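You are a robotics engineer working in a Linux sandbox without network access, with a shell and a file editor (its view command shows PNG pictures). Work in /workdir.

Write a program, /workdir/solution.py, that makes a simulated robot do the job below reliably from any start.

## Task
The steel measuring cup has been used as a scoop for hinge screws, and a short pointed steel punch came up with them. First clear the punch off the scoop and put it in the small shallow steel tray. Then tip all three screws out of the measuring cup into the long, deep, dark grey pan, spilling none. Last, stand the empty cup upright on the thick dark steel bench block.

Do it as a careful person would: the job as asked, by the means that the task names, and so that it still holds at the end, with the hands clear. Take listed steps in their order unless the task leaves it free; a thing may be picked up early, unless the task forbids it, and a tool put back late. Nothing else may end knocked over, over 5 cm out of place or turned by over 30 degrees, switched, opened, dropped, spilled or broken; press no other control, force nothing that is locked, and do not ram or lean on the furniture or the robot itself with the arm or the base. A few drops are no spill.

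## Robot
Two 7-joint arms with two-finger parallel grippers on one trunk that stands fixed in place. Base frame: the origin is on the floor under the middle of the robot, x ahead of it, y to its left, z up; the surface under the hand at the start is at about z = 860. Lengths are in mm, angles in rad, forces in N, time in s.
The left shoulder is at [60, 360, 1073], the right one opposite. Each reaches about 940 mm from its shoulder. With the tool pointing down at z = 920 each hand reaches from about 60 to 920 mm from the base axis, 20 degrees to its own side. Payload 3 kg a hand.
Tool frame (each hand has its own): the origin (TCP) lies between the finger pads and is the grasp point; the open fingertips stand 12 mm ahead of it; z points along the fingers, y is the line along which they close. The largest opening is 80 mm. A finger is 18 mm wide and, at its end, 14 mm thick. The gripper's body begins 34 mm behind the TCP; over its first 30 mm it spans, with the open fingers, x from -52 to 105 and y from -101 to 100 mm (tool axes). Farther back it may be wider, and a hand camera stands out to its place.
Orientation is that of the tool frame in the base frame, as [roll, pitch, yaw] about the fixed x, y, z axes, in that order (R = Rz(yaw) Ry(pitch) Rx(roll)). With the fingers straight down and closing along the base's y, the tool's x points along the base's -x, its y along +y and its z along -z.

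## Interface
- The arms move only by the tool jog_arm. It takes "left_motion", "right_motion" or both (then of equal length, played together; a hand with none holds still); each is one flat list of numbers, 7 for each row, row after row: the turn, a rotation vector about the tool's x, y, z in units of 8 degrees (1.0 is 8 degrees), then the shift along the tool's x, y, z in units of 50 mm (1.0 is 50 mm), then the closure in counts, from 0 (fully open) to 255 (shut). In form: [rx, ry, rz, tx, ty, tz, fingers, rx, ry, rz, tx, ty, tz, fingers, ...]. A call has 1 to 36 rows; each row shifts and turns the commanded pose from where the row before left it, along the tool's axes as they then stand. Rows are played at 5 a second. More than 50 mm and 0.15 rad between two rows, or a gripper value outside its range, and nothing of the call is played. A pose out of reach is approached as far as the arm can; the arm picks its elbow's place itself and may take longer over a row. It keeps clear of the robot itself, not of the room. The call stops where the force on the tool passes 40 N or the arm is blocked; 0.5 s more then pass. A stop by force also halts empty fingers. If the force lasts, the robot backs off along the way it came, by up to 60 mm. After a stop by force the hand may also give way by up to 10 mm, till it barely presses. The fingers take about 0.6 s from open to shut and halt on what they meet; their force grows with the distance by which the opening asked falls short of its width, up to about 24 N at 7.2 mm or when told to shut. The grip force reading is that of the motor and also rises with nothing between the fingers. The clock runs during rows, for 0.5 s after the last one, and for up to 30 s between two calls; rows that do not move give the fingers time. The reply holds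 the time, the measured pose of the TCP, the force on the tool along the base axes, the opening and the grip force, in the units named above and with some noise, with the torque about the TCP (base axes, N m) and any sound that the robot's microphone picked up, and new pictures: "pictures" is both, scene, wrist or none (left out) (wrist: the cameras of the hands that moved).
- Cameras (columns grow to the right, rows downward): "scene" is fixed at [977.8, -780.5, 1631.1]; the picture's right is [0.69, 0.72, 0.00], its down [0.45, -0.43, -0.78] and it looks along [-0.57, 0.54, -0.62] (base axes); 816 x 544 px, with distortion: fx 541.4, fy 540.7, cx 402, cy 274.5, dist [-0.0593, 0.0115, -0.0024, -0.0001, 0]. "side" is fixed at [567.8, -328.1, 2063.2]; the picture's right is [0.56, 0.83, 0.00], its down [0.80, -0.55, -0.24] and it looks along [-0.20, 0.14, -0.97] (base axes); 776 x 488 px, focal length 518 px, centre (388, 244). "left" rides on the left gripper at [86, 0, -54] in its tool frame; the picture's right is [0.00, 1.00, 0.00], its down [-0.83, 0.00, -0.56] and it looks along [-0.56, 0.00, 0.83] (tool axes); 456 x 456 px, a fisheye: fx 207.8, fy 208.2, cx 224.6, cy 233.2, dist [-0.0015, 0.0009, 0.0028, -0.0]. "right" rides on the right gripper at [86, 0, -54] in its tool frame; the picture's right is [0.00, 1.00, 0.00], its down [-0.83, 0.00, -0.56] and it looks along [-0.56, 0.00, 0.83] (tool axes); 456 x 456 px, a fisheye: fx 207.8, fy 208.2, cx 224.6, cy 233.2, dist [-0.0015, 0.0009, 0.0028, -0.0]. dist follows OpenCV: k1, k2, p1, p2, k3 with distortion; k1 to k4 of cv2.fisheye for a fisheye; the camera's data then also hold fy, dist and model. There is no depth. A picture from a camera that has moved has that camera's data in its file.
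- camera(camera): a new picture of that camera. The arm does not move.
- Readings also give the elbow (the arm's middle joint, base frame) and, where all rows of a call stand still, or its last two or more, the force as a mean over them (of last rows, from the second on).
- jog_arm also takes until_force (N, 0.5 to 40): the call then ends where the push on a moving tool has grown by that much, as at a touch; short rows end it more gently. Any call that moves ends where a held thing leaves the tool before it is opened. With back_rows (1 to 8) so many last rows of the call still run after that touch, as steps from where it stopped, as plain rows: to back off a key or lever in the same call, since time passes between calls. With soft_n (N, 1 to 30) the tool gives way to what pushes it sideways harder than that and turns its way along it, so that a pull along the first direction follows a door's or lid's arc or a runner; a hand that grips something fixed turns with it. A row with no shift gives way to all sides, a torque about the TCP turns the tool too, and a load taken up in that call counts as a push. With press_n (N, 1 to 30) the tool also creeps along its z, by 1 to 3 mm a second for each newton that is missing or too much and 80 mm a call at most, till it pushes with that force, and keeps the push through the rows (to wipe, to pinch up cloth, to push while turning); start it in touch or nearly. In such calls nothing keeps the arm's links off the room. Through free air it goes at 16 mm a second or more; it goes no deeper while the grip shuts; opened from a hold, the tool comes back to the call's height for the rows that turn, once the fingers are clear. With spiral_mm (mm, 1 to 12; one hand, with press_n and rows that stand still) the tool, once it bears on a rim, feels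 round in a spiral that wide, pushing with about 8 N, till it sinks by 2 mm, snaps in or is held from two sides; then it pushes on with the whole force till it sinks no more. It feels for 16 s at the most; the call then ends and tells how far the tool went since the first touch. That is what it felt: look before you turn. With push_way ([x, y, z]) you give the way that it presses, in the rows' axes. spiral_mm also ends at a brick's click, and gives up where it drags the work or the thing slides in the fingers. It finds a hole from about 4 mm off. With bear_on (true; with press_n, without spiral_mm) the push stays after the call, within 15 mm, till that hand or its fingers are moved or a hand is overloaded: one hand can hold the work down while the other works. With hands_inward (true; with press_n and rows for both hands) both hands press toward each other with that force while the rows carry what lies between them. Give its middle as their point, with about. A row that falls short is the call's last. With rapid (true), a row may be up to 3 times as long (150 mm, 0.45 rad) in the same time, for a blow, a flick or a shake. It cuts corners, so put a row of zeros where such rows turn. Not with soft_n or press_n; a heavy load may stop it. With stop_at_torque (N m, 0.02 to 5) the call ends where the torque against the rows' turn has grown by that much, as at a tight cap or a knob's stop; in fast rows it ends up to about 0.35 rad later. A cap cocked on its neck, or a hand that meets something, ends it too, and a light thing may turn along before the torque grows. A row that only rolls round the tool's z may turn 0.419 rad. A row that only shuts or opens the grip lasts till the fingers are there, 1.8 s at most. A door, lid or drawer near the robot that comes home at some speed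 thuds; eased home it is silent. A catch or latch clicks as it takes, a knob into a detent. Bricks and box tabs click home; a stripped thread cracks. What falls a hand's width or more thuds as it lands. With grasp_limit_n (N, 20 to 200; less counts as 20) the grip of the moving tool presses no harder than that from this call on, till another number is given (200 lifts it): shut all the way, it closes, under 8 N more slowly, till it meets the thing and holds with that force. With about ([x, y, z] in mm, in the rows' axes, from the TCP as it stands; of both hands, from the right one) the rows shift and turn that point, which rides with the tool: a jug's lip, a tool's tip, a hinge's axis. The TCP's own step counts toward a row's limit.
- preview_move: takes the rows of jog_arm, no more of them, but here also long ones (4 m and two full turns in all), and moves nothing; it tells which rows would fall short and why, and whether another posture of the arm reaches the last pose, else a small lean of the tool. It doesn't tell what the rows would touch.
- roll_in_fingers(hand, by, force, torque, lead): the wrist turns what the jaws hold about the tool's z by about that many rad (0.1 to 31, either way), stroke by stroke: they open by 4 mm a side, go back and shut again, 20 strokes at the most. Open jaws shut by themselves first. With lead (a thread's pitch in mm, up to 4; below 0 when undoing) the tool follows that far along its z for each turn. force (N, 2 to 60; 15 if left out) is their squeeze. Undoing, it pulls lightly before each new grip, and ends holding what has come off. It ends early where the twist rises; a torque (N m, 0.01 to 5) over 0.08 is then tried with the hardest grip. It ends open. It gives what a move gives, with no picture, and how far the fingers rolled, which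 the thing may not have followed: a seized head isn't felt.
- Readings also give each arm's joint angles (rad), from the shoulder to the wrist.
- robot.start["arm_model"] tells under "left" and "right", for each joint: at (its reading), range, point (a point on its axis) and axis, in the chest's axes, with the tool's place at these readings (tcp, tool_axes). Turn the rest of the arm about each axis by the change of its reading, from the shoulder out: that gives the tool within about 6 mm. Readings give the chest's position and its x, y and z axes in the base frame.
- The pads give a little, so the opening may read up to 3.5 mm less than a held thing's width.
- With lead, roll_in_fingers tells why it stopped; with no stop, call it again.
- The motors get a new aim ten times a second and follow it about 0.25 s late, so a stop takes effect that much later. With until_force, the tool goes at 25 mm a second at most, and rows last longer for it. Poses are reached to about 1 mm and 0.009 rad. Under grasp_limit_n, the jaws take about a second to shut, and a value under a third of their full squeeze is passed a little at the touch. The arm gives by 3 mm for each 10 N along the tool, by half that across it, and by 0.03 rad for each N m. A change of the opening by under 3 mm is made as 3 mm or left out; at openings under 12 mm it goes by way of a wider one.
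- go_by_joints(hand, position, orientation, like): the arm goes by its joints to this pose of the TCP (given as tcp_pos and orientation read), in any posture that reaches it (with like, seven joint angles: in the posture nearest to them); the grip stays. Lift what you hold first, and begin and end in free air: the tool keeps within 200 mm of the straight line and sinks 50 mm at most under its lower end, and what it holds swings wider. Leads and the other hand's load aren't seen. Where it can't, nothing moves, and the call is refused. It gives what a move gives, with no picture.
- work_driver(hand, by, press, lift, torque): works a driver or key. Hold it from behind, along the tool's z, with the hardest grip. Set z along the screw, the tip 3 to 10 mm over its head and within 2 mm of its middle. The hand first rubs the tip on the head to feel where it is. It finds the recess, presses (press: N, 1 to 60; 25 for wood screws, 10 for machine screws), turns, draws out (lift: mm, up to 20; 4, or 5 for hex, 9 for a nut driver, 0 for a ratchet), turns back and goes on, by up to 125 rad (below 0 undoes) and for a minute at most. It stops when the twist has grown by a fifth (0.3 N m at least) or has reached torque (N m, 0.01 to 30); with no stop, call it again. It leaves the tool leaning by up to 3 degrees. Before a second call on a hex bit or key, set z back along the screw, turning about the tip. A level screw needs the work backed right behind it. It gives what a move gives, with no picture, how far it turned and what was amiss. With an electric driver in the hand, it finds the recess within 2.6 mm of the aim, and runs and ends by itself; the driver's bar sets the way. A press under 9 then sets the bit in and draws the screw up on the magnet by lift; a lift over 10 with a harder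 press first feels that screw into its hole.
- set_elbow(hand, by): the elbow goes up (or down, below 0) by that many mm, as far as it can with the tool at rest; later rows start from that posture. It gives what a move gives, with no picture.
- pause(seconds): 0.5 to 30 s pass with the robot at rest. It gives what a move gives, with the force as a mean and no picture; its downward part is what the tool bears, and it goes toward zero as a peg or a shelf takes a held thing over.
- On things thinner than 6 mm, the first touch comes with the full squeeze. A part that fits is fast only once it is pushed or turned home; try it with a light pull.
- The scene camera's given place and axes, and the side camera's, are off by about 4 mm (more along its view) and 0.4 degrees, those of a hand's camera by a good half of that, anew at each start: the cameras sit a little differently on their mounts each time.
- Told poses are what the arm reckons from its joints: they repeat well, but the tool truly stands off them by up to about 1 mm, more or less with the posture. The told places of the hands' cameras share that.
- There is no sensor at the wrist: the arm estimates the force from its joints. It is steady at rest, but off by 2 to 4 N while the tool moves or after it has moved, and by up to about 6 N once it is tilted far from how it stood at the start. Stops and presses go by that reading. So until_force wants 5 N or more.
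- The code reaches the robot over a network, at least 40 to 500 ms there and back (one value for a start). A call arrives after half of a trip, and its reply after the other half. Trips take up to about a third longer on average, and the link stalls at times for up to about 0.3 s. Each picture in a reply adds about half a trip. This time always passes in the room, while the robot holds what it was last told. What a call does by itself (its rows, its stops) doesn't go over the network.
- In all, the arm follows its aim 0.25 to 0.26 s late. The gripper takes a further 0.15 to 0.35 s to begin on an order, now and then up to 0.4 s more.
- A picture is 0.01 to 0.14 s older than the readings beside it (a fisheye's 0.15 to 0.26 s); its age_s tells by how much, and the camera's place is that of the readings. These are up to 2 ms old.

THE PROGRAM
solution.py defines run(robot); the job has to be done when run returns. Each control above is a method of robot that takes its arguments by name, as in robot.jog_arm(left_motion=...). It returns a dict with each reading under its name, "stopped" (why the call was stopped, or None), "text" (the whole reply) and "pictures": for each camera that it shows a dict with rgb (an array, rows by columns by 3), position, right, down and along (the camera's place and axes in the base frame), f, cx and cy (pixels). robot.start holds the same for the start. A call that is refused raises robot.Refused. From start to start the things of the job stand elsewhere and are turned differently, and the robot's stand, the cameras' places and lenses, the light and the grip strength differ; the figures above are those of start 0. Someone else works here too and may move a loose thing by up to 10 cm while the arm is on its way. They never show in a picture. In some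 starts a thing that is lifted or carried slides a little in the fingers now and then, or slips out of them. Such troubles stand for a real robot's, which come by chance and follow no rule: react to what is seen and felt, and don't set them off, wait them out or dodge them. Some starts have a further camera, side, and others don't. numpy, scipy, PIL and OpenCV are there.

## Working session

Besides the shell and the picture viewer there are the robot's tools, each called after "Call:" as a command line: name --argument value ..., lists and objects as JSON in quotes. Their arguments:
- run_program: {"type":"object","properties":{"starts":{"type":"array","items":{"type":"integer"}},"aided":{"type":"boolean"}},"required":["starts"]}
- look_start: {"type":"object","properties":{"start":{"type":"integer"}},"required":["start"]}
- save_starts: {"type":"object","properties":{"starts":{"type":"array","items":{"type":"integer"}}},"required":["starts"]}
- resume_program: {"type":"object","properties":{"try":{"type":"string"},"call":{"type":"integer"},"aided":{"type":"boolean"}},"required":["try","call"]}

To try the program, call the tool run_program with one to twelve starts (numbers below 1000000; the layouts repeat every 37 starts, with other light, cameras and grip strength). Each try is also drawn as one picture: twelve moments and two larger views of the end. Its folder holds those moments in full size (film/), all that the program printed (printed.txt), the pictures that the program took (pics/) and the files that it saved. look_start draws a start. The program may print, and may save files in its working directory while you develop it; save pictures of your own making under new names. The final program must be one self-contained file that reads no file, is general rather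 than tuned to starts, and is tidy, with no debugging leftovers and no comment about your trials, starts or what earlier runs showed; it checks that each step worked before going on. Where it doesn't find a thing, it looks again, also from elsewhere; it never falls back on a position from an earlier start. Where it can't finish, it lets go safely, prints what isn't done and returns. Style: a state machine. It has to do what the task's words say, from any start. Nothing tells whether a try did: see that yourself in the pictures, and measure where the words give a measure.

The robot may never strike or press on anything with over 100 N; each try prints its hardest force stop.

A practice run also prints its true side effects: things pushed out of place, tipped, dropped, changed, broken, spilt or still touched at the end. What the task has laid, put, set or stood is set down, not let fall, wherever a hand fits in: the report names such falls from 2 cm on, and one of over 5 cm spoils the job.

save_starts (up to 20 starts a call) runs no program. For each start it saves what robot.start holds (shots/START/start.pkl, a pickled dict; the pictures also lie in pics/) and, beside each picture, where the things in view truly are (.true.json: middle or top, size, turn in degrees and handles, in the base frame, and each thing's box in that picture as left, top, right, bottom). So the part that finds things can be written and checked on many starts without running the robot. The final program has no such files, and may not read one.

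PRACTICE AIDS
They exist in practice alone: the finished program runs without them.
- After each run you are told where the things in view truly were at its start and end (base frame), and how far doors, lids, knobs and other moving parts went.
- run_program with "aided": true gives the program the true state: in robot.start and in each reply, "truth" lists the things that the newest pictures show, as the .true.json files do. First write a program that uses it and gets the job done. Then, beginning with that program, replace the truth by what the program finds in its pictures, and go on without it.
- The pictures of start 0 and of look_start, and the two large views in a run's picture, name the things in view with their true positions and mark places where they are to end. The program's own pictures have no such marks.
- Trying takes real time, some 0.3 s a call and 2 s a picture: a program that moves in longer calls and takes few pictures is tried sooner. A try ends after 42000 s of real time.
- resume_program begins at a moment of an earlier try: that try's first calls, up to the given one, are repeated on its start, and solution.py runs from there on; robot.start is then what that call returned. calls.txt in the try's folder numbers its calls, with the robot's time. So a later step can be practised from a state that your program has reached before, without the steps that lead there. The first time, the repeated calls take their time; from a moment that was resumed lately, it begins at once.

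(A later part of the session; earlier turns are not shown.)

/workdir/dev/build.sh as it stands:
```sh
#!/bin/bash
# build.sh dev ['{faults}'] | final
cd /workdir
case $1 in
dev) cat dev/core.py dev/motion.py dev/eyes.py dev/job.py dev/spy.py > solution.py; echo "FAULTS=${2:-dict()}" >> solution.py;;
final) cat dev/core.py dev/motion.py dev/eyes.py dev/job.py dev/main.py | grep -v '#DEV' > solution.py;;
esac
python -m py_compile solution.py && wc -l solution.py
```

```bash
cd /workdir && cat dev/eyes.py dev/main.py dev/spy.py dev/show.sh
```

```text
# The part of the bench that is searched: middle and half sizes.
WORK_AREA = np.array([590.0, -130.0, BENCH]), (330, 620)
# A thing that is not where it was is looked for this far around.
NEARBY = (140, 140)
# How far each outline reaches from its middle, with a margin for the wood around it.
EXTENT = {"tray": 90, "pan": 156, "block": 112, "cup": 140, "punch": 72}
# The heights above the bench at which an outline can lie; the cup may stand on a panel or on the block.
LEVELS = {"tray": [18], "pan": [70], "block": [50], "cup": [52, 72, 102], "punch": [8]}
# In an outline's score sharp edges all round count 1; these are added for wood around it and none inside.
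WOOD_BONUS = {"tray": (0.25, 0.05), "pan": (0.1, 0.15), "block": (0.1, 0.15), "cup": (0.15, 0.1), "punch": (0.15, 0.1)}
# The scores of a wholly hidden outline, of one that may be there, and of one that surely is.
HIDDEN, POSSIBLE, SURE = 0.3, 0.34, 0.6
# Likeness to wood goes by warmth of colour, from -1 for steel to 1 for wood; red paint goes beyond this.
GAUDY = 2.5


def outline_distance(name, points):
    """Signed distance from a thing's outline as seen from above, of points in its own axes."""
    u, v = points[..., 0], points[..., 1]

    def box(along, half_length, half_width, corner):
        a, b = abs(along) - half_length + corner, abs(v) - half_width + corner
        return np.hypot(np.maximum(a, 0), np.maximum(b, 0)) + np.minimum(np.maximum(a, b), 0) - corner

    if name == "cup":
        return np.minimum(np.hypot(u, v) - CUP_RADIUS, box(u - HANDLE_END / 2, HANDLE_END / 2, HANDLE_WIDTH / 2, 7))
    if name == "screw":
        return np.hypot(u, v)
    if name == "punch":
        taper = abs(v) - 1 - PUNCH_RADIUS * (PUNCH_LENGTH / 2 - u) / 35
        return np.maximum(box(u, PUNCH_LENGTH / 2, PUNCH_RADIUS, 1), taper)
    corner, rolled_rim = (12, 3) if name == "pan" else (1, 0.5)
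    return box(u, SIZE[name][0] / 2, SIZE[name][1] / 2, corner) + rolled_rim


def grid(half, pitch):
    """A level grid of points about the origin."""
    x, y = np.meshgrid(*[pitch * np.arange(-n, n + 1) for n in np.ceil(np.divide(half, pitch))], indexing="ij")
    return np.dstack([x, y, 0 * x])


class View:
    """A hand camera's picture as brightness and as likeness to the bench's wood."""

    def __init__(self, picture):
        self.camera = picture
        light = np.log(cv2.GaussianBlur(picture["rgb"].astype(np.float32), (0, 0), 0.7) + 6)
        rows, columns = np.indices(light.shape[:2])
        seen = np.hypot(rows - picture["cy"], columns - picture["cx"]) < 1.06 * picture["f"]
        warmth = cv2.GaussianBlur(light[..., 0] - light[..., 2], (0, 0), 0.7)
        grey, wood = np.percentile(warmth[seen], [15, 85])
        self.image = np.float32(np.dstack([light.mean(2), (2 * warmth - grey - wood) / max(wood - grey, 0.2), seen]))

    def without(self, in_the_way):
        """This view with things left out, each given as a set of corners."""
        seen = self.image[..., 2].copy()
        for points in in_the_way:
            cv2.fillConvexPoly(seen, cv2.convexHull(np.int32(self.project(points)[0])), 0)
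        view = copy(self)
        view.image = np.dstack([self.image[..., :2], seen])
        return view

    def project(self, points):
        """The pixels of points, and whether the gripper's body leaves them in sight."""
        camera = self.camera
        x, y, z = ((points - camera["position"]) @ camera[axis] for axis in ("right", "down", "along"))
        radius = np.hypot(x, y) + 1e-9
        angle = np.arctan2(radius, z)
        scale = angle * np.polyval([*camera["dist"][::-1], 1], angle ** 2) / radius
        pixels = np.stack([camera["cx"] + camera["f"] * scale * x, camera["cy"] + camera["fy"] * scale * y], -1)
        return pixels, y < 0.78 * z

    def sample(self, points):
        """Brightness, likeness to wood and pixels per square mm (0 where hidden) on a level grid."""
        pixels, in_sight = self.project(points)
        brightness, wood, seen = cv2.split(cv2.remap(self.image, np.float32(pixels), None, cv2.INTER_LINEAR))
        ray = self.camera["position"] - points
        density = self.camera["f"] ** 2 * abs(ray[..., 2]) / np.linalg.norm(ray, axis=-1) ** 3
        return brightness, wood, density * ndimage.minimum_filter(in_sight & (seen > 0.99), 3)


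def plan_view(views, points):
    """What the views show on a level grid, in four layers: edges (two layers, by twice their
    direction), wood (1) or none (-1), and where nothing is seen."""
    pitch = points[1, 0, 0] - points[0, 0, 0]
    layers, total = np.zeros(points.shape[:2] + (4,)), 1e-9
    for view in views:
        brightness, wood, density = view.sample(points)
        slopes = [np.gradient(cv2.GaussianBlur(layer, (0, 0), 0.7)) for layer in (brightness, 0.12 * wood)]
        xx, xy, yy = (sum(slope[i] * slope[j] for slope in slopes) for i, j in ((0, 0), (0, 1), (1, 1)))
        grain = 0.03 * np.clip(pitch * np.sqrt(density), 0.2, 1.5)
        full = xx + yy + grain ** 2
        layers[..., :3] += density[..., None] * np.dstack([(xx - yy) / full, 2 * xy / full, np.clip(wood, -1, 1)])
        total = total + density
    layers /= total[..., None]
    layers[..., 3] = total < 1e-6
    return np.float32(layers)


def template(name, yaw, pitch):
    """The weights on the layers of a plan view that give an outline's score."""
    distance = outline_distance(name, grid([EXTENT[name]] * 2, pitch) @ attitude(yaw, 0))
    band = np.exp(-0.5 * (distance / pitch) ** 2)
    band /= band.sum()
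    direction = 2 * np.arctan2(*np.gradient(distance)[::-1])
    around, inside = (distance > 3) & (distance < 14), distance < -2
    wood = WOOD_BONUS[name][0] * around / around.sum() - WOOD_BONUS[name][1] * inside / inside.sum()
    return np.float32(np.dstack([band * np.cos(direction), band * np.sin(direction), wood, HIDDEN * band]))


def match(name, views, middle, half, yaws, pitch):
    """The best fit of an outline at the height of middle, within half of it and among the yaws."""
    layers = plan_view(views, middle + grid(np.add(half, EXTENT[name]), pitch))
    best = Thing(middle, 0.0, -np.inf)
    for yaw in yaws:
        scores = cv2.matchTemplate(layers, template(name, yaw, pitch), cv2.TM_CCORR)
        if scores.max() > best.score:
            cell = np.unravel_index(scores.argmax(), scores.shape) - (np.array(scores.shape) - 1) / 2
            best = Thing(middle + (*pitch * cell, 0), yaw, float(scores.max()))
    return best


def refine(name, views, guess, shift=8, degrees=4):
    return match(name, views, guess.at, (shift, shift), guess.yaw + np.radians(range(-degrees, degrees + 1)), 1.0)


def search(name, views, middle, half, levels=None, yaw=0.0):
    """The best fit of an outline at any turn; of a box's two equal turns, the one nearer to yaw."""
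    yaws = yaw + np.radians(range(-90, 90, 3) if name in SIZE else range(0, 360, 4))
    fits = [refine(name, views, match(name, views, np.array([*middle[:2], BENCH + level]), half, yaws,
                                      2.0 if name == "punch" else 3.0))
            for level in levels or LEVELS[name]]
    return max(fits, key=lambda fit: fit.score - 0.001 * fit.at[2])


def track(name, views, before):
    """Where a thing is now, or None if the views leave that in doubt."""
    stayed = refine(name, views, before)
    moved = stayed if name == "punch" else search(name, views, before.at, NEARBY, yaw=before.yaw)
    print_fit(name, stayed, moved)  #DEV
    if moved.score > stayed.score + 0.1:
        return moved if moved.score > SURE else None
    if stayed.score > SURE:
        return stayed
    return before if stayed.score > POSSIBLE else None


def punch_across_cup(view, cup):
    """The punch as it lies on the cup's rim, in a view from straight above, or None."""
    handle = cup.to_base(corners((66, HANDLE_END + 4), (-14, 14), (0,)))
    fit = search("punch", [view.without([handle])], cup.at, (25, 25), [cup.at[2] - BENCH + 6])
    SPY.say('      punch fits cup', round(fit.score, 2))  #DEV
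    return fit if fit.score > 0.52 else None


def punch_in_tray(view, expected):
    """The punch as it lies in the tray, about as expected, or None."""
    fit = refine("punch", [view], expected, 25, 15)
    SPY.say('      punch fits tray', round(fit.score, 2))  #DEV
    return fit if fit.score > 0.4 else None


def punch_on_bench(view, middle, cup):
    """The punch as it lies on the wood near a point, or None. Many an edge looks like it, so the
    cup's handle and all that is broad or gaudy is left out."""
    view = view.without([cup.to_base(corners((0, HANDLE_END + 4), (-14, 14), (0,)))])
    wood = view.image[..., 1]
    broad = cv2.morphologyEx(np.uint8(wood < 0), cv2.MORPH_OPEN, cv2.getStructuringElement(cv2.MORPH_ELLIPSE, (21, 21)))
    view.image[ndimage.binary_dilation(broad | (wood > GAUDY), iterations=4), 2] = 0
    fit = search("punch", [view], middle, NEARBY)
    SPY.say('      punch fits bench', round(fit.score, 2))  #DEV
    return fit if fit.score > 0.63 else None


def plainest_mark(view, thing, depth, points, floor):
    """How much the plainest small thing stands out from a smooth floor that lies so deep in a thing."""
    brightness, _, density = view.sample(thing.to_base(points - (0, 0, depth)))
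    rough = cv2.GaussianBlur(abs(brightness - ndimage.median_filter(brightness, 17)) * floor * (density > 0), (0, 0), 2.5)
    lines = np.maximum(ndimage.grey_opening(rough, (25, 1)), ndimage.grey_opening(rough, (1, 25)))
    SPY.say('   floor marks', (rough - lines).max())  #DEV
    return (rough - lines).max()


def screws_in_cup(view, cup):
    points = grid((38, 38), 1.0)
    floor = (np.linalg.norm(points, axis=-1) < 29) & (points[..., 0] < 25)
    return plainest_mark(view, refine("cup", [view], cup), CUP_HEIGHT - 2, points, floor) > 0.09


def screws_in_pan(view, pan):
    points = grid(np.divide(SIZE["pan"][:2], 2), 1.0)
    return plainest_mark(view, pan, SIZE["pan"][2] - 6, points, outline_distance("pan", points) < -12) > 0.15


def screws_on_bench(view, middle):
    """The places of screws near a point, the plainest first: small grey spots with wood all round."""
    points = np.array([*middle[:2], BENCH + SCREW_RADIUS]) + grid(NEARBY, 1.0)
    _, wood, density = view.sample(points)
    wood = cv2.GaussianBlur(wood, (0, 0), 1.5)
    greyer = ndimage.grey_closing(ndimage.grey_opening(wood, 9), 17) - wood
    odd = (greyer > 0.2) | (wood < 0.2) | (wood > GAUDY) | (density < 0.2)
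    patches, _ = ndimage.label(ndimage.binary_dilation(odd, iterations=2, border_value=1))
    found = []
    for number, box in enumerate(ndimage.find_objects(patches), 1):
        weights = np.maximum(greyer[box] - 0.2, 0) * (patches[box] == number)
        if 8 < max(weights.shape) < 30 and weights.max() > 0.4:
            found.append(Thing(np.average(points[box].reshape(-1, 3), 0, weights.ravel() ** 2), 0.0, weights.max()))
    SPY.say('   screws', [(f.at[:2].round().tolist(), round(float(f.score) + .2, 2)) for f in found])  #DEV
    return sorted(found, key=lambda screw: -screw.score)


def bare_spots(views, things):
    """Points with bare wood around them and far from what has yet to be picked up; the most central first."""
    points = WORK_AREA[0] + grid(WORK_AREA[1], 4.0)
    layers = plan_view(views, points)
    bare = (layers[..., 2] > 0.1) & (cv2.blur(np.hypot(layers[..., 0], layers[..., 1]), (7, 7)) < 0.55)
    for name, thing in things.items():
        bare &= outline_distance(name, thing.to_own(points)) > (15 if name in SIZE else 100)
    room = 4 * ndimage.distance_transform_edt(np.pad(bare, 1))[1:-1, 1:-1]
    spots = points[::10, ::10][room[::10, ::10] > 55]
    return sorted(spots, key=lambda spot: math.dist(spot[:2], (450, -100)))[:14]


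def left_end_of_bench(views):
    points = np.array([420, 500, BENCH]) + grid((100, 400), 4.0)
    wooden = plan_view(views, points)[..., 2].mean(0) > 0.4
    return points[0, wooden, 1].max(initial=0)


def run(robot):
    Job(robot).run()


import pickle, time
np.set_printoptions(suppress=True,precision=1,linewidth=200)
NAMES={'tray':'screw tray','pan':'degreasing pan','block':'steel bench block','cup':'measuring cup','punch':'centre punch','screw':'xx'}
EXTRA=True
def true_thing(n,truth):
    for t in truth or []:
        if t['name']==NAMES[n]:
            c=np.array(t['centre'],float); y=deg(t['yaw'])
            if n=='cup': return Thing(c-42.5*heading(y)+[0,0,26],y)
            if n=='punch': return Thing(c,y+np.pi/2)
            return Thing(np.array([c[0],c[1],t['foot_top_z'][1]]),y)
class Spy:
    def __init__(s,robot):
        s.r=robot; s.start=robot.start; s.Refused=robot.Refused; s.raw={}; s.log=[]; s.rd=dict(robot.start); s.tag='start'; s.job=None; s.f=open('dev.txt','w'); s.wasHeld=set(); s.note(robot.start)
    def say(s,*a): print(f"{s.rd['time_s']:6.1f}",*a,file=s.f,flush=True)
    def note(s,rep):
        s.rd.update(rep); hold=s.job and s.job.hold
        if hold: s.wasHeld.add(NAMES[hold.name])
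        if rep.get('pictures'):
            for t in rep.get('truth',[]):
                o=s.raw.get(t['name'])
                if hold and t['name']==NAMES[hold.name]:
                    a=s.job.arm; th=true_thing(hold.name,[t]); e=hold.thing(a.pose)
                    s.say(f"   inhand [{s.tag}]",hold.name,attitude(a.pose[3],0).T@(th.at-e.at),'tilt',t['tilt'],'dyaw',round(float(np.degrees(wrap(th.yaw-e.yaw)))),'open',a.read('opening'),a.read('gripper_force'))
                elif t['name']=='hinge screw':
                    if s.tag in('spot screw','lifted screw','end pan'): s.say(f'   true screw [{s.tag}]',t['centre'])
                elif t['name'] in s.wasHeld:
                    s.wasHeld.discard(t['name']); s.say(f"   LEFT [{s.tag}]",t['name'],t['centre'],t['yaw'],'tilt',t['tilt'])
                elif t['name'] in NAMES.values() and o and (np.linalg.norm(np.subtract(o['centre'],t['centre']))>3 or abs(o['yaw']-t['yaw'])>3):
                    s.say(f"   MOVED [{s.tag}]",t['name'],o['centre'],o['yaw'],'->',t['centre'],t['yaw'],'tilt',t['tilt'])
                s.raw[t['name']]=t
            for c,p in rep['pictures'].items():
                p['truth']=rep.get('truth')
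                q={k:v for k,v in p.items() if k!='rgb'}; q['png']=cv2.imencode('.png',p['rgb'])[1]
                s.log.append(dict(tag=s.tag,cam=c,pic=q,truth=rep.get('truth'),hold=hold and dict(vars(hold)),arm=s.job and s.job.arm.side,things=s.job and {k:v and dict(vars(v)) for k,v in s.job.things.items()},
                    rd={k:v for k,v in s.rd.items() if k not in('pictures','truth','text','arm_model')}))
        if rep.get('stopped') and 'as much as was asked' not in rep['stopped']:
            a=s.job.arm; s.say(f"   STOP [{s.tag}]",rep['stopped'][:120],rep[a.side+'_tcp_pos'],rep[a.side+'_opening'])
        if 'fall short' in rep.get('text',''): s.say('   PREVIEW',rep['text'][:300].replace('\n',' '))
        if rep.get('heard'): s.say('   heard',rep['heard'])
        return rep
    def __getattr__(s,n): return lambda **k:s.note(getattr(s.r,n)(**k))
def note(tag,job=None,loud=False):
    SPY.tag=tag
    if job is None or loud: SPY.say(tag)
def note_plan(arm,hub,ranks,ways):
    best=ranks.argmin() if ranks.min()<np.inf else path_costs.terms.sum(1).argmin(); c=path_costs.terms[best].sum(); w=ways.reshape(len(ranks),-1,5)[best]
    if c>12: SPY.say('   plan',arm.side,'hub' if hub else '','cost',c.round(1),'rank',ranks[best].round(1),path_costs.terms[best].round(),np.degrees(w[[0,1,2,-1],3]).round(),np.degrees(w[3,4]).round())
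def print_fit(name,a,b):
    if 'SPY' in globals() and SPY: SPY.say(f"      track {name} stay {a.score:.2f} moved {b.score:.2f} d={np.linalg.norm(a.at-b.at):.0f}")
def report(name,t):
    tt=true_thing(name,list(SPY.raw.values()))
    if tt is None: SPY.say(f"   {name} {t.at} {np.degrees(t.yaw):.0f} score {t.score:.2f}"); return
    dy=np.degrees(wrap(t.yaw-tt.yaw)); dy=(dy+90)%180-90 if name in SIZE else dy
    bad=np.linalg.norm(t.at-tt.at)>9 or abs(dy)>4
    SPY.say(f"   {'BAD' if bad else 'err'} {name} {t.at-tt.at} {dy:.0f} score {t.score:.2f}")
FAULTS={}
def fault(job,name,way=None):
    """practice only: pretend a thing was moved (shift the belief) or drop what is held on the way"""
    f=FAULTS.get(name)
    if not f: return way
    rng=np.random.default_rng(int(job.arm.pose[0]*100))
    if way is None and f[0]=='shift':
        f.pop(0); t=job.things[name]; o=rng.uniform(40,100)*heading(rng.uniform(0,6.3))
        job.things[name]=Thing(t.at+o,t.yaw+rng.uniform(-.2,.2)); SPY.say('   FAULT shift',name,o)
    elif way is None and f[0]=='spill':
        f.pop(0); a=job.arm; h=job.hold; c=h.thing(a.pose); lip=np.array([*c.at[:2],BENCH+10])
        T=[h.pose(lip+(0,0,l)+attitude(c.yaw,-deg(t))@(CUP_RADIUS,0,0),c.yaw,deg(t)) for t,l in TIPPING]
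        a.go(T[:5],swing=.1,eased=False); a.go(T[5:],swing=.04,eased=False); a.hold_still(3); a.go(T[::-1],eased=False)
        a.go(h.pose(c.at*(1,1,0)+(0,0,930)+25*heading(c.yaw),c.yaw)); SPY.say('   FAULT spill'); a.set_opening(30); a.go(shifted(a.pose,z=30)); a.set_opening(0); raise Trouble('dropped')
    elif way is not None and isinstance(f[0],float):
        part=f.pop(0); a=job.arm; a.go([way[0],way[0]+part*step(way[0],way[1])]); SPY.say('   FAULT drop',a.pose[:3])
        a.set_opening(30); a.set_opening(0); raise Trouble('dropped')
    return way
def run(robot):
    global SPY
    SPY=Spy(robot); SPY.job=Job(SPY)
    try: SPY.job.run()
    finally: pickle.dump(SPY.log,open('log.pkl','wb'))
#!/bin/bash
for d in "$@"; do echo "== $d $(tail -1 $d/printed.txt)"; grep -E "BAD|TROUBLE|FAULT|STOP|MOVED|PREVIEW|LEFT \[[^l]|punch fits|wall|SET_ASIDE" $d/dev.txt | grep -v wall | cut -c1-170; done
```

```bash
cd /workdir && cut -c1-200 runs/018_start7/dev.txt | grep -v "track " | head -150
```

```text
   0.0 SURVEY
  22.4    wall 676.0
  22.4    err block [-4. -1.  0.] -1 score 0.99
  22.4    err cup [-3.  -3.5  0. ] 0 score 0.81
  22.4    err pan [-1.  0.  0.] 0 score 0.98
  22.4    err tray [-4.  0.  0.] 1 score 0.84
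  22.4 TAKE_PUNCH
  38.6    err cup [-3.  -1.5  0. ] -1 score 0.83
  43.8       punch fits cup 0.69
  43.8    err punch [-4. -2.  0.] 0 score 0.69
  43.8    ends [393.  327.4]
  48.8    err cup [-1.  -1.5  0. ] 1 score 0.76
  55.6    err cup [-2.  -1.5  0. ] 0 score 0.71
  63.7    pinch punch 14.3
  67.8    inhand [lifted punch] punch [ 3.  -0.  -0.6] tilt 2 dyaw 0 open 14.3 41.6
  67.8 LAY_PUNCH
  74.8    inhand [look tray] punch [ 3.2  0.3 -2.8] tilt 3 dyaw 0 open 14.3 41.9
  74.8    err tray [-3. -4.  0.] 0 score 0.73
  79.1    inhand [look tray] punch [ 3.1  0.2 -4.5] tilt 5 dyaw 0 open 13.9 42.4
  79.1    err tray [-2. -3.  0.] 0 score 0.70
  84.1 down dz=5.2
  90.5    LEFT [look tray] centre punch [705.0, -105.0, 869.0] -70.0 tilt 0
  90.5    err tray [-1. -3.  0.] 1 score 0.87
  92.7       punch fits tray 0.74
  92.7    err punch [-3.1 -4.3  0.5] 0 score 0.74
  92.7    ends [-11.4 -10.3]
  92.7 TAKE_CUP
  99.2    err cup [ 3.  -3.5  0. ] 1 score 0.89
 106.2    err cup [ 2.  -3.5  0. ] 1 score 0.80
 114.1    pinch cup 17.7
 118.7    inhand [lifted cup] cup [2.4 1.2 0.2] tilt 0 dyaw -1 open 17.7 42.2
 118.7 TIP_CUP
 136.2    FAULT spill
 141.5    TROUBLE dropped
 143.4 TAKE_SCREW
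 147.6    LEFT [look cup] measuring cup [448.0, 314.0, 886.0] 101.0 tilt 0
 147.6    err cup [ 0.1 -2.4  0. ] 0 score 0.84
 154.6    true screw [spot screw] [417.0, 208.0, 864.0]
 154.6    true screw [spot screw] [454.0, 190.0, 864.0]
 154.6    screws [([414.0, 204.0], 0.79), ([453.0, 186.0], 1.1)]
 166.8    pinch screw 7.8
 171.6    true screw [lifted screw] [417.0, 208.0, 864.0]
 171.6    true screw [lifted screw] [446.0, 222.0, 864.0]
 171.6    true screw [lifted screw] [452.0, 191.0, 969.0]
 171.6 RETURN_SCREW
 175.9    err cup [-1.9  0.6  0. ] 0 score 0.80
 185.4 TAKE_SCREW
 189.6    err cup [-1.9  0.6  0. ] 0 score 0.95
 196.2    true screw [spot screw] [417.0, 208.0, 864.0]
 196.2    true screw [spot screw] [465.0, 249.0, 868.0]
 196.2    screws [([412.0, 206.0], 0.85)]
 206.1    pinch screw 11.2
 210.9    true screw [lifted screw] [413.0, 208.0, 970.0]
 210.9    true screw [lifted screw] [465.0, 249.0, 868.0]
 210.9 RETURN_SCREW
 215.1    err cup [2.1 0.6 0. ] 1 score 0.82
 224.4 TAKE_SCREW
 228.5    err cup [-0.9  1.6  0. ] 0 score 0.95
 235.0    true screw [spot screw] [458.0, 274.0, 870.0]
 235.0    true screw [spot screw] [465.0, 249.0, 868.0]
 235.0    screws []
 240.6    true screw [spot screw] [458.0, 274.0, 870.0]
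 240.6    true screw [spot screw] [446.0, 222.0, 864.0]
 240.6    true screw [spot screw] [465.0, 249.0, 868.0]
 240.6    screws [([446.0, 221.0], 1.38)]
 240.6    plan left  cost 57.2 rank inf [ 0.  0.  0.  0. 57.  0.  0.  0.] [-90. -90. 270. 270.] 12.0
 240.6    TROUBLE the left arm has no way there
 240.6 TAKE_CUP
 249.8    err cup [ 1.1 -2.4  0. ] 1 score 0.91
 256.1    err cup [ 2.1 -3.4  0. ] 2 score 0.82
 263.1    pinch cup 18.4
 267.6    inhand [lifted cup] cup [3.4 0.8 0.6] tilt 0 dyaw -1 open 18.4 42.1
 267.6 SET_ASIDE
 269.3    inhand [spots] cup [3.4 0.8 0.6] tilt 0 dyaw -1 open 18.4 41.7
 281.2 down dz=-0.6
 284.8 TAKE_SCREW
 289.4    LEFT [look cup] measuring cup [675.0, 90.0, 886.0] 119.0 tilt 0
 289.4    err cup [ 3.4 -3.8  0. ] 1 score 0.76
 297.7    true screw [spot screw] [446.0, 222.0, 864.0]
 297.7    screws [([447.0, 218.0], 1.46)]
 306.4    pinch screw 7.8
 311.2    true screw [lifted screw] [448.0, 220.0, 969.0]
 311.2 RETURN_SCREW
 317.5    err cup [-1.6 -1.8  0. ] 1 score 0.72
 327.1 TAKE_SCREW
 334.4    err cup [ 3.4 -3.8  0. ] 1 score 0.76
 343.4    screws []
 349.0    screws []
 354.6    true screw [spot screw] [708.0, 38.0, 867.0]
 354.6    true screw [spot screw] [718.0, 37.0, 867.0]
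 354.6    screws []
 360.2    true screw [spot screw] [708.0, 38.0, 867.0]
 360.2    true screw [spot screw] [718.0, 37.0, 867.0]
 360.2    screws []
 360.2 TAKE_CUP
 366.1    err cup [ 3.4 -3.8  0. ] 1 score 0.69
 372.1    err cup [ 3.4 -2.8  0. ] 2 score 0.72
 379.3    pinch cup 17.7
 382.5    STOP [look cup] stopped in row 5 (left hand): the held thing left the tool; the commanded pose is now the measured one [663.0, 110.4, 996.5] 0.0
 382.5    TROUBLE the left hand has lost what it held
 384.4 TAKE_SCREW
 390.2    LEFT [look cup] measuring cup [658.0, 120.0, 886.0] 110.0 tilt 0
 390.2    err cup [ 2.7 -2.6  0. ] 1 score 0.70
 396.8    err cup [ 0.7 -1.6  0. ] 0 score 0.65
 404.2    true screw [spot screw] [686.0, 103.0, 868.0]
 404.2    screws []
 409.4    true screw [spot screw] [667.0, 104.0, 868.0]
 409.4    true screw [spot screw] [686.0, 103.0, 868.0]
 409.4    screws []
 415.1    true screw [spot screw] [652.0, 79.0, 868.0]
 415.1    screws []
 427.9    true screw [spot screw] [652.0, 79.0, 868.0]
 427.9    true screw [spot screw] [667.0, 104.0, 868.0]
 427.9    screws []
 433.5    true screw [spot screw] [652.0, 79.0, 868.0]
 433.5    true screw [spot screw] [667.0, 104.0, 868.0]
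 433.5    true screw [spot screw] [686.0, 103.0, 868.0]
 433.5    screws []
 433.5 TAKE_CUP
 445.5    err cup [ 2.7 -3.6  0. ] 1 score 0.62
 452.8    err cup [ 2.7 -3.6  0. ] 1 score 0.67
 461.0    pinch cup 17.7
 465.5    inhand [lifted cup] cup [ 3.2 -0.2 -0.3] tilt 0 dyaw 0 open 17.7 42.5
 465.5 TIP_CUP
 472.6    inhand [look pan] cup [ 3.3  0.6 -0.2] tilt 1 dyaw 0 open 17.7 41.9
 472.6    err pan [ 3. -4.  0.] 0 score 0.60
 477.8    inhand [look pan] cup [10.   0.2 21.9] tilt 25 dyaw 0 open 17.7 42.4
 477.8    err pan [-1.  2.  0.] 0 score 0.73
 487.4    heard thud, thud, thud
 495.9    inhand [upright] cup [ 3.7  0.1 -0.5] tilt 0 dyaw 0 open 18.4 42.2
 495.9    floor marks 0.012468273
 495.9 STAND_CUP
 502.5    inhand [look block] cup [ 3.9 -0.3 -0.8] tilt 1 dyaw 0 open 18.4 42.0
 502.5    err block [-4. -1.  0.] -1 score 0.99
 507.6 down dz=0.2
 513.8    LEFT [look cup] measuring cup [382.0, -334.0, 936.0] 45.0 tilt 0
 513.8    err cup [ 1.1 -0.9  0. ] 0 score 0.63
 513.8 INSPECT_PAN
 522.6    err pan [0. 2. 0.] 0 score 0.76
 525.1    true screw [end pan] [412.0, -59.0, 868.0]
 525.1    true screw [end pan] [337.0, -52.0, 870.0]
 525.1    true screw [end pan] [330.0, -50.0, 867.0]
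 525.1    floor marks 0.76131034
 525.1 FINISH
```

```bash
cd /workdir && dev/build.sh dev "{'tray':[0.5]}"
```

```text
1205 solution.py
```

Call:
run_program --starts '[24,28,23]' --aided true

```text
start 24: the program ran to its end; ended at 367 s after 223 calls; force stops 0; side effects: none; picture: runs/019_start24/film.png
truly, at the start (base frame, mm): centre punch middle [451.0, 99.0, 918.0], turned -91.0 degrees; screw tray middle [717.0, -127.0, 869.0], turned -116.0 degrees; measuring cup middle [450.0, 142.0, 886.0], turned 90.0 degrees; degreasing pan middle [395.0, -174.0, 895.0], turned 4.0 degrees; hinge screw middle [440.0, 112.0, 870.0], turned -90.0 degrees; steel bench block middle [416.0, -638.0, 885.0], turned 49.0 degrees; left fixing tab middle [922.0, 20.0, 1125.0], turned to 50.0 degrees (shut 0.0, open 60.0); locker box door stop middle [833.0, 58.0, 985.0], turned to 40.0 degrees (shut -45.0, open 60.0); locker box door panel middle [685.0, 126.0, 870.0], turned -92.0 degrees; spare locker key middle [610.0, -85.0, 862.0], turned -20.0 degrees; screwdriver middle [657.0, -356.0, 872.0], turned -10.0 degrees
truly, at the end (base frame, mm): centre punch middle [714.0, -125.0, 869.0], turned 119.0 degrees; screw tray middle [717.0, -127.0, 869.0], turned -116.0 degrees; measuring cup middle [413.0, -592.0, 936.0], turned 90.0 degrees; degreasing pan middle [395.0, -174.0, 895.0], turned 4.0 degrees; hinge screw middle [372.0, -149.0, 870.0], turned -127.0 degrees; hinge screw middle [479.0, -128.0, 868.0], turned -119.0 degrees; hinge screw middle [425.0, -206.0, 868.0], turned -60.0 degrees; steel bench block middle [416.0, -638.0, 885.0], turned 49.0 degrees
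truly, parts that move: left fixing tab turns from 0 (shut) to 60 (open) degrees: 50 at the start, 50 to 50 on the way, 50 at the end; locker box door stop turns from -45 (shut) to 60 (open) degrees: 40 at the start, 40 to 40 on the way, 40 at the end; locker box hinge turns from 0 (shut) to 95 (open) degrees: 0 at the start, 0 to 0 on the way, 0 at the end; right fixing tab turns from 0 (shut) to 60 (open) degrees: 50 at the start, 50 to 50 on the way, 50 at the end; locker box door lock barrel turns from 0 (shut) to 360 (open) degrees: -0 at the start, -0 to -0 on the way, -0 at the end; bent end of the strip turns from 0 (shut) to 60 (open) degrees: 35 at the start, 35 to 35 on the way, 35 at the end; vice jaw slides from 0 (shut) to 80 (open) mm: 0 at the start, 0 to 0 on the way, 0 at the end
LAY_PUNCH: dropped
TAKE_PUNCH: the punch is not to be seen
TAKE_PUNCH: the punch is not to be seen
TAKE_PUNCH: the left arm has no way there
TIP_CUP: the left arm has no way there
The job is done.

start 28: the program ran to its end; ended at 372 s after 193 calls; force stops 0; side effects: none; picture: runs/019_start28/film.png
truly, at the start (base frame, mm): centre punch middle [402.0, 299.0, 918.0], turned -91.0 degrees; screw tray middle [621.0, -26.0, 869.0], turned 180.0 degrees; measuring cup middle [400.0, 342.0, 886.0], turned 90.0 degrees; degreasing pan middle [345.0, 77.0, 895.0], turned -148.0 degrees; steel bench block middle [312.0, -473.0, 885.0], turned 28.0 degrees; locker box door panel middle [636.0, 326.0, 870.0], turned -92.0 degrees; locker box door stop middle [783.0, 258.0, 985.0], turned to 40.0 degrees (shut -45.0, open 60.0); left fixing tab middle [873.0, 220.0, 1125.0], turned to 50.0 degrees (shut 0.0, open 60.0); spare locker key middle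 [560.0, 115.0, 862.0], turned -20.0 degrees; screwdriver middle [607.0, -156.0, 872.0], turned -10.0 degrees
truly, at the end (base frame, mm): centre punch middle [462.0, 208.0, 867.0], turned -125.0 degrees; screw tray middle [621.0, -26.0, 869.0], turned 180.0 degrees; measuring cup middle [457.0, -150.0, 886.0], turned 89.0 degrees; degreasing pan middle [345.0, 77.0, 895.0], turned -148.0 degrees; hinge screw middle [446.0, -180.0, 870.0], turned -91.0 degrees; hinge screw middle [446.0, -204.0, 870.0], turned -91.0 degrees; hinge screw middle [468.0, -192.0, 870.0], turned -91.0 degrees; steel bench block middle [312.0, -473.0, 885.0], turned 28.0 degrees; vice jaw middle [249.0, -800.0, 930.0], slid to 0.0 (shut 0.0, open 80.0); vice screw bar middle [175.0, -800.0, 906.0], turned to 0.0 degrees (shut 0.0, open 200.0)
truly, parts that move: locker box door stop turns from -45 (shut) to 60 (open) degrees: 40 at the start, 40 to 40 on the way, 40 at the end; left fixing tab turns from 0 (shut) to 60 (open) degrees: 50 at the start, 50 to 50 on the way, 50 at the end; right fixing tab turns from 0 (shut) to 60 (open) degrees: 50 at the start, 50 to 50 on the way, 50 at the end; locker box hinge turns from 0 (shut) to 95 (open) degrees: 0 at the start, 0 to 0 on the way, 0 at the end; bench grinder wheels turns from 0 (shut) to 180 (open) degrees: 0 at the start, 0 to 0 on the way, 0 at the end; bent end of the strip turns from 0 (shut) to 60 (open) degrees: 35 at the start, 35 to 35 on the way, 35 at the end; vice jaw slides from 0 (shut) to 80 (open) mm: 0 at the start, 0 to 0 on the way, 0 at the end; vice screw bar turns from 0 (shut) to 200 (open) degrees: 0 at the start, 0 to 0 on the way, 0 at the end
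LAY_PUNCH: dropped
TAKE_PUNCH: the left arm has no way there
TAKE_PUNCH: the left arm has no way there
TAKE_PUNCH: the right arm has no way there
TAKE_PUNCH: the left arm has no way there
TAKE_PUNCH: the right arm has no way there
TAKE_PUNCH: the left arm has no way there
TAKE_PUNCH: the right arm has no way there
TAKE_PUNCH: the left arm has no way there
TAKE_PUNCH: the right arm has no way there
TAKE_PUNCH: the left arm has no way there
TAKE_PUNCH: the right arm has no way there
TAKE_PUNCH: the left arm has no way there
TAKE_PUNCH: the right arm has no way there
TAKE_PUNCH: the left arm has no way there
TAKE_PUNCH: the right arm has no way there
TAKE_PUNCH: the left arm has no way there
TAKE_PUNCH: the right arm has no way there
TAKE_PUNCH: the left arm has no way there
TAKE_PUNCH: the right arm has no way there
TAKE_PUNCH: the left arm has no way there
Not done: put the punch in the tray; tip all the screws into the pan; stand the cup on the block; see that the screws lie in the pan

start 23: the program ran to its end; ended at 178 s after 131 calls; force stops 0; side effects: none; picture: runs/019_start23/film.png
truly, at the start (base frame, mm): centre punch middle [352.0, 299.0, 918.0], turned -91.0 degrees; screw tray middle [495.0, -25.0, 869.0], turned 71.0 degrees; measuring cup middle [350.0, 342.0, 886.0], turned 90.0 degrees; degreasing pan middle [252.0, -34.0, 895.0], turned -81.0 degrees; hinge screw middle [340.0, 312.0, 870.0], turned -90.0 degrees; hinge screw middle [340.0, 288.0, 870.0], turned -90.0 degrees; hinge screw middle [362.0, 300.0, 870.0], turned -90.0 degrees; steel bench block middle [326.0, -341.0, 885.0], turned -76.0 degrees; right fixing tab middle [822.0, -10.0, 1125.0], turned to 50.0 degrees (shut 0.0, open 60.0); left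 fixing tab middle [823.0, 220.0, 1125.0], turned to 50.0 degrees (shut 0.0, open 60.0); locker box door stop middle [733.0, 258.0, 985.0], turned to 40.0 degrees (shut -45.0, open 60.0); locker box hinge middle [734.0, -5.0, 985.0], turned to 0.0 degrees (shut 0.0, open 95.0); screwdriver middle [557.0, -156.0, 872.0], turned -10.0 degrees; locker box door panel middle [586.0, 326.0, 870.0], turned -92.0 degrees; ball-peen hammer middle [624.0, -246.0, 873.0], turned -2.0 degrees; spare locker key middle [510.0, 115.0, 862.0], turned -20.0 degrees
truly, at the end (base frame, mm): centre punch middle [496.0, -25.0, 869.0], turned -53.0 degrees; screw tray middle [495.0, -25.0, 869.0], turned 71.0 degrees; measuring cup middle [349.0, -303.0, 936.0], turned 60.0 degrees; degreasing pan middle [252.0, -34.0, 895.0], turned -81.0 degrees; hinge screw middle [270.0, -97.0, 868.0], turned -49.0 degrees; hinge screw middle [284.0, 7.0, 868.0], turned -51.0 degrees; hinge screw middle [289.0, -8.0, 868.0], turned -18.0 degrees; steel bench block middle [326.0, -341.0, 885.0], turned -76.0 degrees; vice jaw middle [199.0, -800.0, 930.0], slid to 0.0 (shut 0.0, open 80.0); vice screw bar middle [125.0, -800.0, 906.0], turned to 0.0 degrees (shut 0.0, open 200.0); locker box door panel middle [586.0, 326.0, 870.0], turned -92.0 degrees; wire brush middle [535.0, -710.0, 880.0], turned -86.0 degrees; locker box door stop middle [733.0, 258.0, 985.0], turned to 40.0 degrees (shut -45.0, open 60.0)
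truly, parts that move: right fixing tab turns from 0 (shut) to 60 (open) degrees: 50 at the start, 50 to 50 on the way, 50 at the end; left fixing tab turns from 0 (shut) to 60 (open) degrees: 50 at the start, 50 to 50 on the way, 50 at the end; locker box door stop turns from -45 (shut) to 60 (open) degrees: 40 at the start, 40 to 40 on the way, 40 at the end; locker box hinge turns from 0 (shut) to 95 (open) degrees: 0 at the start, 0 to 0 on the way, 0 at the end; bench grinder wheels turns from 0 (shut) to 180 (open) degrees: 0 at the start, 0 to 0 on the way, 0 at the end; bent end of the strip turns from 0 (shut) to 60 (open) degrees: 35 at the start, 35 to 35 on the way, 35 at the end; vice jaw slides from 0 (shut) to 80 (open) mm: 0 at the start, 0 to 0 on the way, 0 at the end; vice screw bar turns from 0 (shut) to 200 (open) degrees: 0 at the start, 0 to 0 on the way, 0 at the end
LAY_PUNCH: dropped
The job is done.
```

```bash
cd /workdir && cut -c1-200 runs/019_start28/dev.txt | grep -v "track " | head -90; echo; cut -c1-200 runs/019_start24/dev.txt | grep -v "track " | head -90
```

```text
   0.0 SURVEY
  22.1    wall 728.0
  22.1    err block [ 0. -1.  0.] 1 score 1.03
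  22.1    err cup [3.  2.5 0. ] 0 score 0.85
  22.1    err pan [ 8. -1.  0.] 0 score 0.91
  22.1    err tray [3. 0. 0.] 1 score 0.84
  22.1 TAKE_PUNCH
  37.7    err cup [1.  3.5 0. ] 0 score 0.88
  42.8       punch fits cup 0.68
  42.8    err punch [-2.  2.  0.] 0 score 0.68
  42.8    ends [360.3 302.2]
  47.2    err cup [0.  0.5 0. ] 0 score 0.67
  53.5    err cup [0.  0.5 0. ] 0 score 0.67
  60.9    pinch punch 14.5
  64.9    inhand [lifted punch] punch [ 2.3 -1.  -0.5] tilt 2 dyaw 0 open 14.5 28.1
  64.9 LAY_PUNCH
  68.0    FAULT drop [446.8 219.4 976.4]
  69.9    heard thud
  71.9    TROUBLE dropped
  73.8 TAKE_PUNCH
  77.5    LEFT [look cup] centre punch [462.0, 208.0, 867.0] -125.0 tilt 0
  77.5    err cup [2.  2.5 0. ] 1 score 0.93
  81.9       punch fits cup 0.36
  86.0    err cup [-1.   3.5  0. ] -1 score 0.96
  90.7       punch fits cup 0.36
  95.0       punch fits bench 0.7
  95.0    BAD punch [-1.8  7.2  1. ] -177 score 0.70
  95.0    ends [176.5 274.1]
  95.0    plan left  cost 514.2 rank inf [  1.   0.   0.   0. 513.   0.   0.   0.] [-30. -31. 328. 327.] 0.0
  95.0    plan left  cost 513.8 rank inf [  0.   0.   0.   0. 513.   0.   0.   0.] [-30. -31. 328. 328.] 0.0
  95.0    TROUBLE the left arm has no way there
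  95.0 TAKE_CUP
 103.2    err cup [3.  2.5 0. ] 1 score 0.96
 109.6    err cup [3.  1.5 0. ] 1 score 0.85
 117.0    pinch cup 18.2
 121.3    inhand [lifted cup] cup [-1.   0.7  0.6] tilt 0 dyaw -1 open 18.2 28.2
 121.3 SET_ASIDE
 122.8    inhand [spots] cup [-1.   0.7  0.6] tilt 0 dyaw -1 open 18.2 28.1
 135.6 down dz=-0.2
 138.6 TAKE_PUNCH
 144.4    LEFT [spot punch] measuring cup [457.0, -150.0, 886.0] 89.0 tilt 0
 144.4       punch fits bench 0.81
 144.4    err punch [1.2 3.2 1. ] 0 score 0.81
 144.4    ends [270.2 169.9]
 144.4    plan left  cost 514.8 rank inf [  1.   0.   0.   0. 513.   0.   0.   0.] [ 90.  28. 325. -33.] 0.0
 144.4    plan left  cost 514.3 rank inf [  1.   0.   0.   0. 513.   0.   0.   0.] [ 90.  28. 325. 325.] 0.0
 144.4    TROUBLE the left arm has no way there
 144.4 CHANGE_ARMS
 149.5 TAKE_PUNCH
 156.6       punch fits bench 0.84
 156.6    err punch [-3.8 -1.8  1. ] 0 score 0.84
 156.6    ends [268.9 166.9]
 156.6    plan right  cost 544.6 rank inf [  1.   0.   0.   0. 543.   0.   0.   1.] [-30. -32. 325. -33.] 15.0
 156.6    plan right  cost 544.1 rank inf [  0.   0.   0.   0. 543.   0.   0.   1.] [-30. -32. 325. 325.] 15.0
 156.6    TROUBLE the right arm has no way there
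 156.6 CHANGE_ARMS
 164.4 TAKE_PUNCH
 168.7       punch fits bench 0.76
 168.7    BAD punch [-5.8  9.2  1. ] 1 score 0.76
 168.7    ends [278.7 178.5]
 168.7    plan left  cost 452.7 rank inf [  2.  50.  26.   0. 375.   0.   0.   0.] [ 90.  28. 326.  35.] -33.0
 168.7    plan left  cost 451.9 rank inf [  1.  50.  26.   0. 375.   0.   0.   0.] [ 90.  28. 326. 326.] -33.0
 168.7    TROUBLE the left arm has no way there
 168.7 CHANGE_ARMS
 173.8 TAKE_PUNCH
 181.3       punch fits bench 0.77
 181.3    err punch [-4.8 -0.8  1. ] 0 score 0.77
 181.3    ends [270.3 168.2]
 181.3    plan right  cost 545.1 rank inf [  1.   0.   0.   0. 543.   0.   0.   2.] [-30. -33. 325. -33.] 15.0
 181.3    plan right  cost 544.6 rank inf [  0.   0.   0.   0. 543.   0.   0.   2.] [-30. -33. 325. 325.] 15.0
 181.3    TROUBLE the right arm has no way there
 181.3 CHANGE_ARMS
 189.9 TAKE_PUNCH
 194.2       punch fits bench 0.8
 194.2    err punch [0.2 3.2 1. ] 0 score 0.80
 194.2    ends [270.8 170.2]
 194.2    plan left  cost 514.8 rank inf [  1.   0.   0.   0. 513.   0.   0.   0.] [ 90.  27. 325. -33.] 0.0
 194.2    plan left  cost 514.3 rank inf [  1.   0.   0.   0. 513.   0.   0.   0.] [ 90.  27. 325. 325.] 0.0
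 194.2    TROUBLE the left arm has no way there
 194.2 CHANGE_ARMS
 199.3 TAKE_PUNCH
 206.6       punch fits bench 0.84
 206.6    err punch [-4.8  0.2  1. ] 0 score 0.84
 206.6    ends [271.1 169.1]
 206.6    plan right  cost 545.3 rank inf [  1.   0.   0.   0. 543.   0.   0.   2.] [-30. -32. 325. -33.] 15.0
 206.6    plan right  cost 544.8 rank inf [  0.   0.   0.   0. 543.   0.   0.   2.] [-30. -32. 325. 325.] 15.0
 206.6    TROUBLE the right arm has no way there
 206.6 CHANGE_ARMS
 214.5 TAKE_PUNCH
 218.7       punch fits bench 0.78

   0.0 SURVEY
  18.8    wall 528.0
  18.8    err block [-4.  2.  0.] 0 score 1.02
  18.8    err cup [-1.   1.5  0. ] 0 score 0.82
  18.8    err pan [2. 4. 0.] 0 score 0.98
  18.8    err tray [-2.  1.  0.] 0 score 0.81
  18.8 TAKE_PUNCH
  34.2    err cup [1.  3.5 0. ] 0 score 0.84
  38.9       punch fits cup 0.68
  38.9    err punch [-2.  2.  0.] 1 score 0.68
  38.9    ends [345.3 248.6]
  44.0    err cup [-1.   2.5  0. ] 0 score 0.73
  50.2    err cup [-2.   3.5  0. ] 0 score 0.72
  57.5    pinch punch 14.3
  61.1    inhand [lifted punch] punch [5.5 0.1 0.2] tilt 2 dyaw 0 open 14.3 33.2
  61.1 LAY_PUNCH
  63.6    FAULT drop [495.7  49.  975.8]
  65.3    heard thud
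  67.1    TROUBLE dropped
  68.8 TAKE_PUNCH
  73.5    LEFT [look cup] centre punch [514.0, 68.0, 867.0] 102.0 tilt 135
  73.5    err cup [1.  2.5 0. ] 0 score 0.95
  77.8       punch fits cup 0.51
  81.4    err cup [1.  2.5 0. ] 0 score 0.95
  85.8       punch fits cup 0.56
  85.8    BAD punch [-29.   6.  51.] 174 score 0.56
  85.8    ends [298.2 207.7]
  95.8    TROUBLE the punch is not to be seen
  95.8 TAKE_PUNCH
 100.5    err cup [1.  2.5 0. ] 0 score 0.95
 104.9       punch fits cup 0.47
 108.5    err cup [1.  1.5 0. ] 0 score 0.91
 112.9       punch fits cup 0.53
 112.9    BAD punch [-29.   5.  51.] 174 score 0.53
 112.9    ends [297.8 207. ]
 122.8    TROUBLE the punch is not to be seen
 122.8 TAKE_PUNCH
 127.8    err cup [1.  3.5 0. ] 0 score 0.93
 132.0       punch fits cup 0.44
 135.6    err cup [1.  2.5 0. ] 0 score 0.93
 140.0       punch fits cup 0.37
 143.5       punch fits bench 0.65
 143.5    BAD punch [-2.  0.  1.] 180 score 0.65
 143.5    ends [267.9 188.4]
 143.5    plan left  cost 81.2 rank inf [ 2.  0.  0.  0. 79.  0.  0.  0.] [ -0. -84. 192. 278.] -25.0
 143.5    plan left  cost 79.4 rank inf [ 0.  0.  0.  0. 79.  0.  0.  0.] [-0.  6. 12. 12.] 25.0
 143.5    TROUBLE the left arm has no way there
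 143.5 TAKE_CUP
 150.5    err cup [0.  2.5 0. ] 0 score 0.89
 157.0    err cup [ 1.  -0.5  0. ] 1 score 0.83
 164.6    pinch cup 17.8
 168.6    inhand [lifted cup] cup [ 0.6  0.4 -0. ] tilt 0 dyaw -1 open 17.8 33.2
 168.6 SET_ASIDE
 170.0    inhand [spots] cup [ 0.7  0.4 -0. ] tilt 0 dyaw -1 open 17.8 33.3
 182.6 down dz=-0.5
 186.1 TAKE_PUNCH
 191.8    LEFT [spot punch] measuring cup [439.0, -394.0, 886.0] 60.0 tilt 0
 191.8       punch fits bench 0.73
 191.8    BAD punch [-2. -2.  1.] -178 score 0.73
 191.8    ends [265.8 188.6]
 197.8    BAD punch [-4. -1.  1.] -179 score 0.72
 202.0    BAD punch [3. 2. 1.] -178 score 0.71
 207.0    pinch punch 14.3
 211.2    inhand [lifted punch] punch [-4.3 -0.4 -0.5] tilt 136 dyaw -179 open 14.3 32.7
 211.2 LAY_PUNCH
 216.2    inhand [look tray] punch [-3.6 -0.1 -0.5] tilt 136 dyaw -180 open 14.3 33.1
 216.2    err tray [-2.  2.  0.] 0 score 0.88
 219.8    inhand [look tray] punch [-4.4 -0.3 -1.2] tilt 136 dyaw -180 open 14.3 33.3
 219.8    err tray [-1.  3.  0.] -1 score 0.71
 224.4 down dz=0.7
 230.2    LEFT [look tray] centre punch [714.0, -125.0, 869.0] 119.0 tilt 135
 230.2    err tray [-2.  2.  0.] -1 score 1.00
 231.9       punch fits tray 0.5
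 231.9    BAD punch [ 1.7 -0.   0.5] -180 score 0.50
 231.9    ends [-12.6 -11.9]
 231.9 TAKE_CUP
 239.3    err cup [1.2 2.8 0. ] 0 score 0.85
 246.7    err cup [0.2 3.8 0. ] -1 score 0.82
 254.6    pinch cup 18.1
 258.9    inhand [lifted cup] cup [-3.  -1.  -0.3] tilt 0 dyaw 1 open 18.1 33.1
 258.9 TIP_CUP
 258.9    plan left  cost 49.2 rank 49.3 [ 3.  0.  1.  0.  0.  0. 38.  7.] [ 59. 307. 195. 195.] 45.0
 258.9    PREVIEW left hand would fall short: row 7, 8 (row 7: the arm would meet the other arm; short by 21.0 mm and 0.122 rad; another posture of the arm reaches the last pose)
 258.9    PREVIEW left hand would fall short: row 7, 8 (row 7: the arm would meet the other arm; short by 33.0 mm and 0.14 rad; another posture of the arm reaches the last pose)
 258.9    TROUBLE the left arm has no way there
 258.9 SET_ASIDE
 260.9    inhand [spots] cup [-2.9 -1.1 -0.3] tilt 0 dyaw 1 open 18.1 33.4
 272.2 down dz=0.4
 275.3 CHANGE_ARMS
 279.8 TAKE_CUP
```

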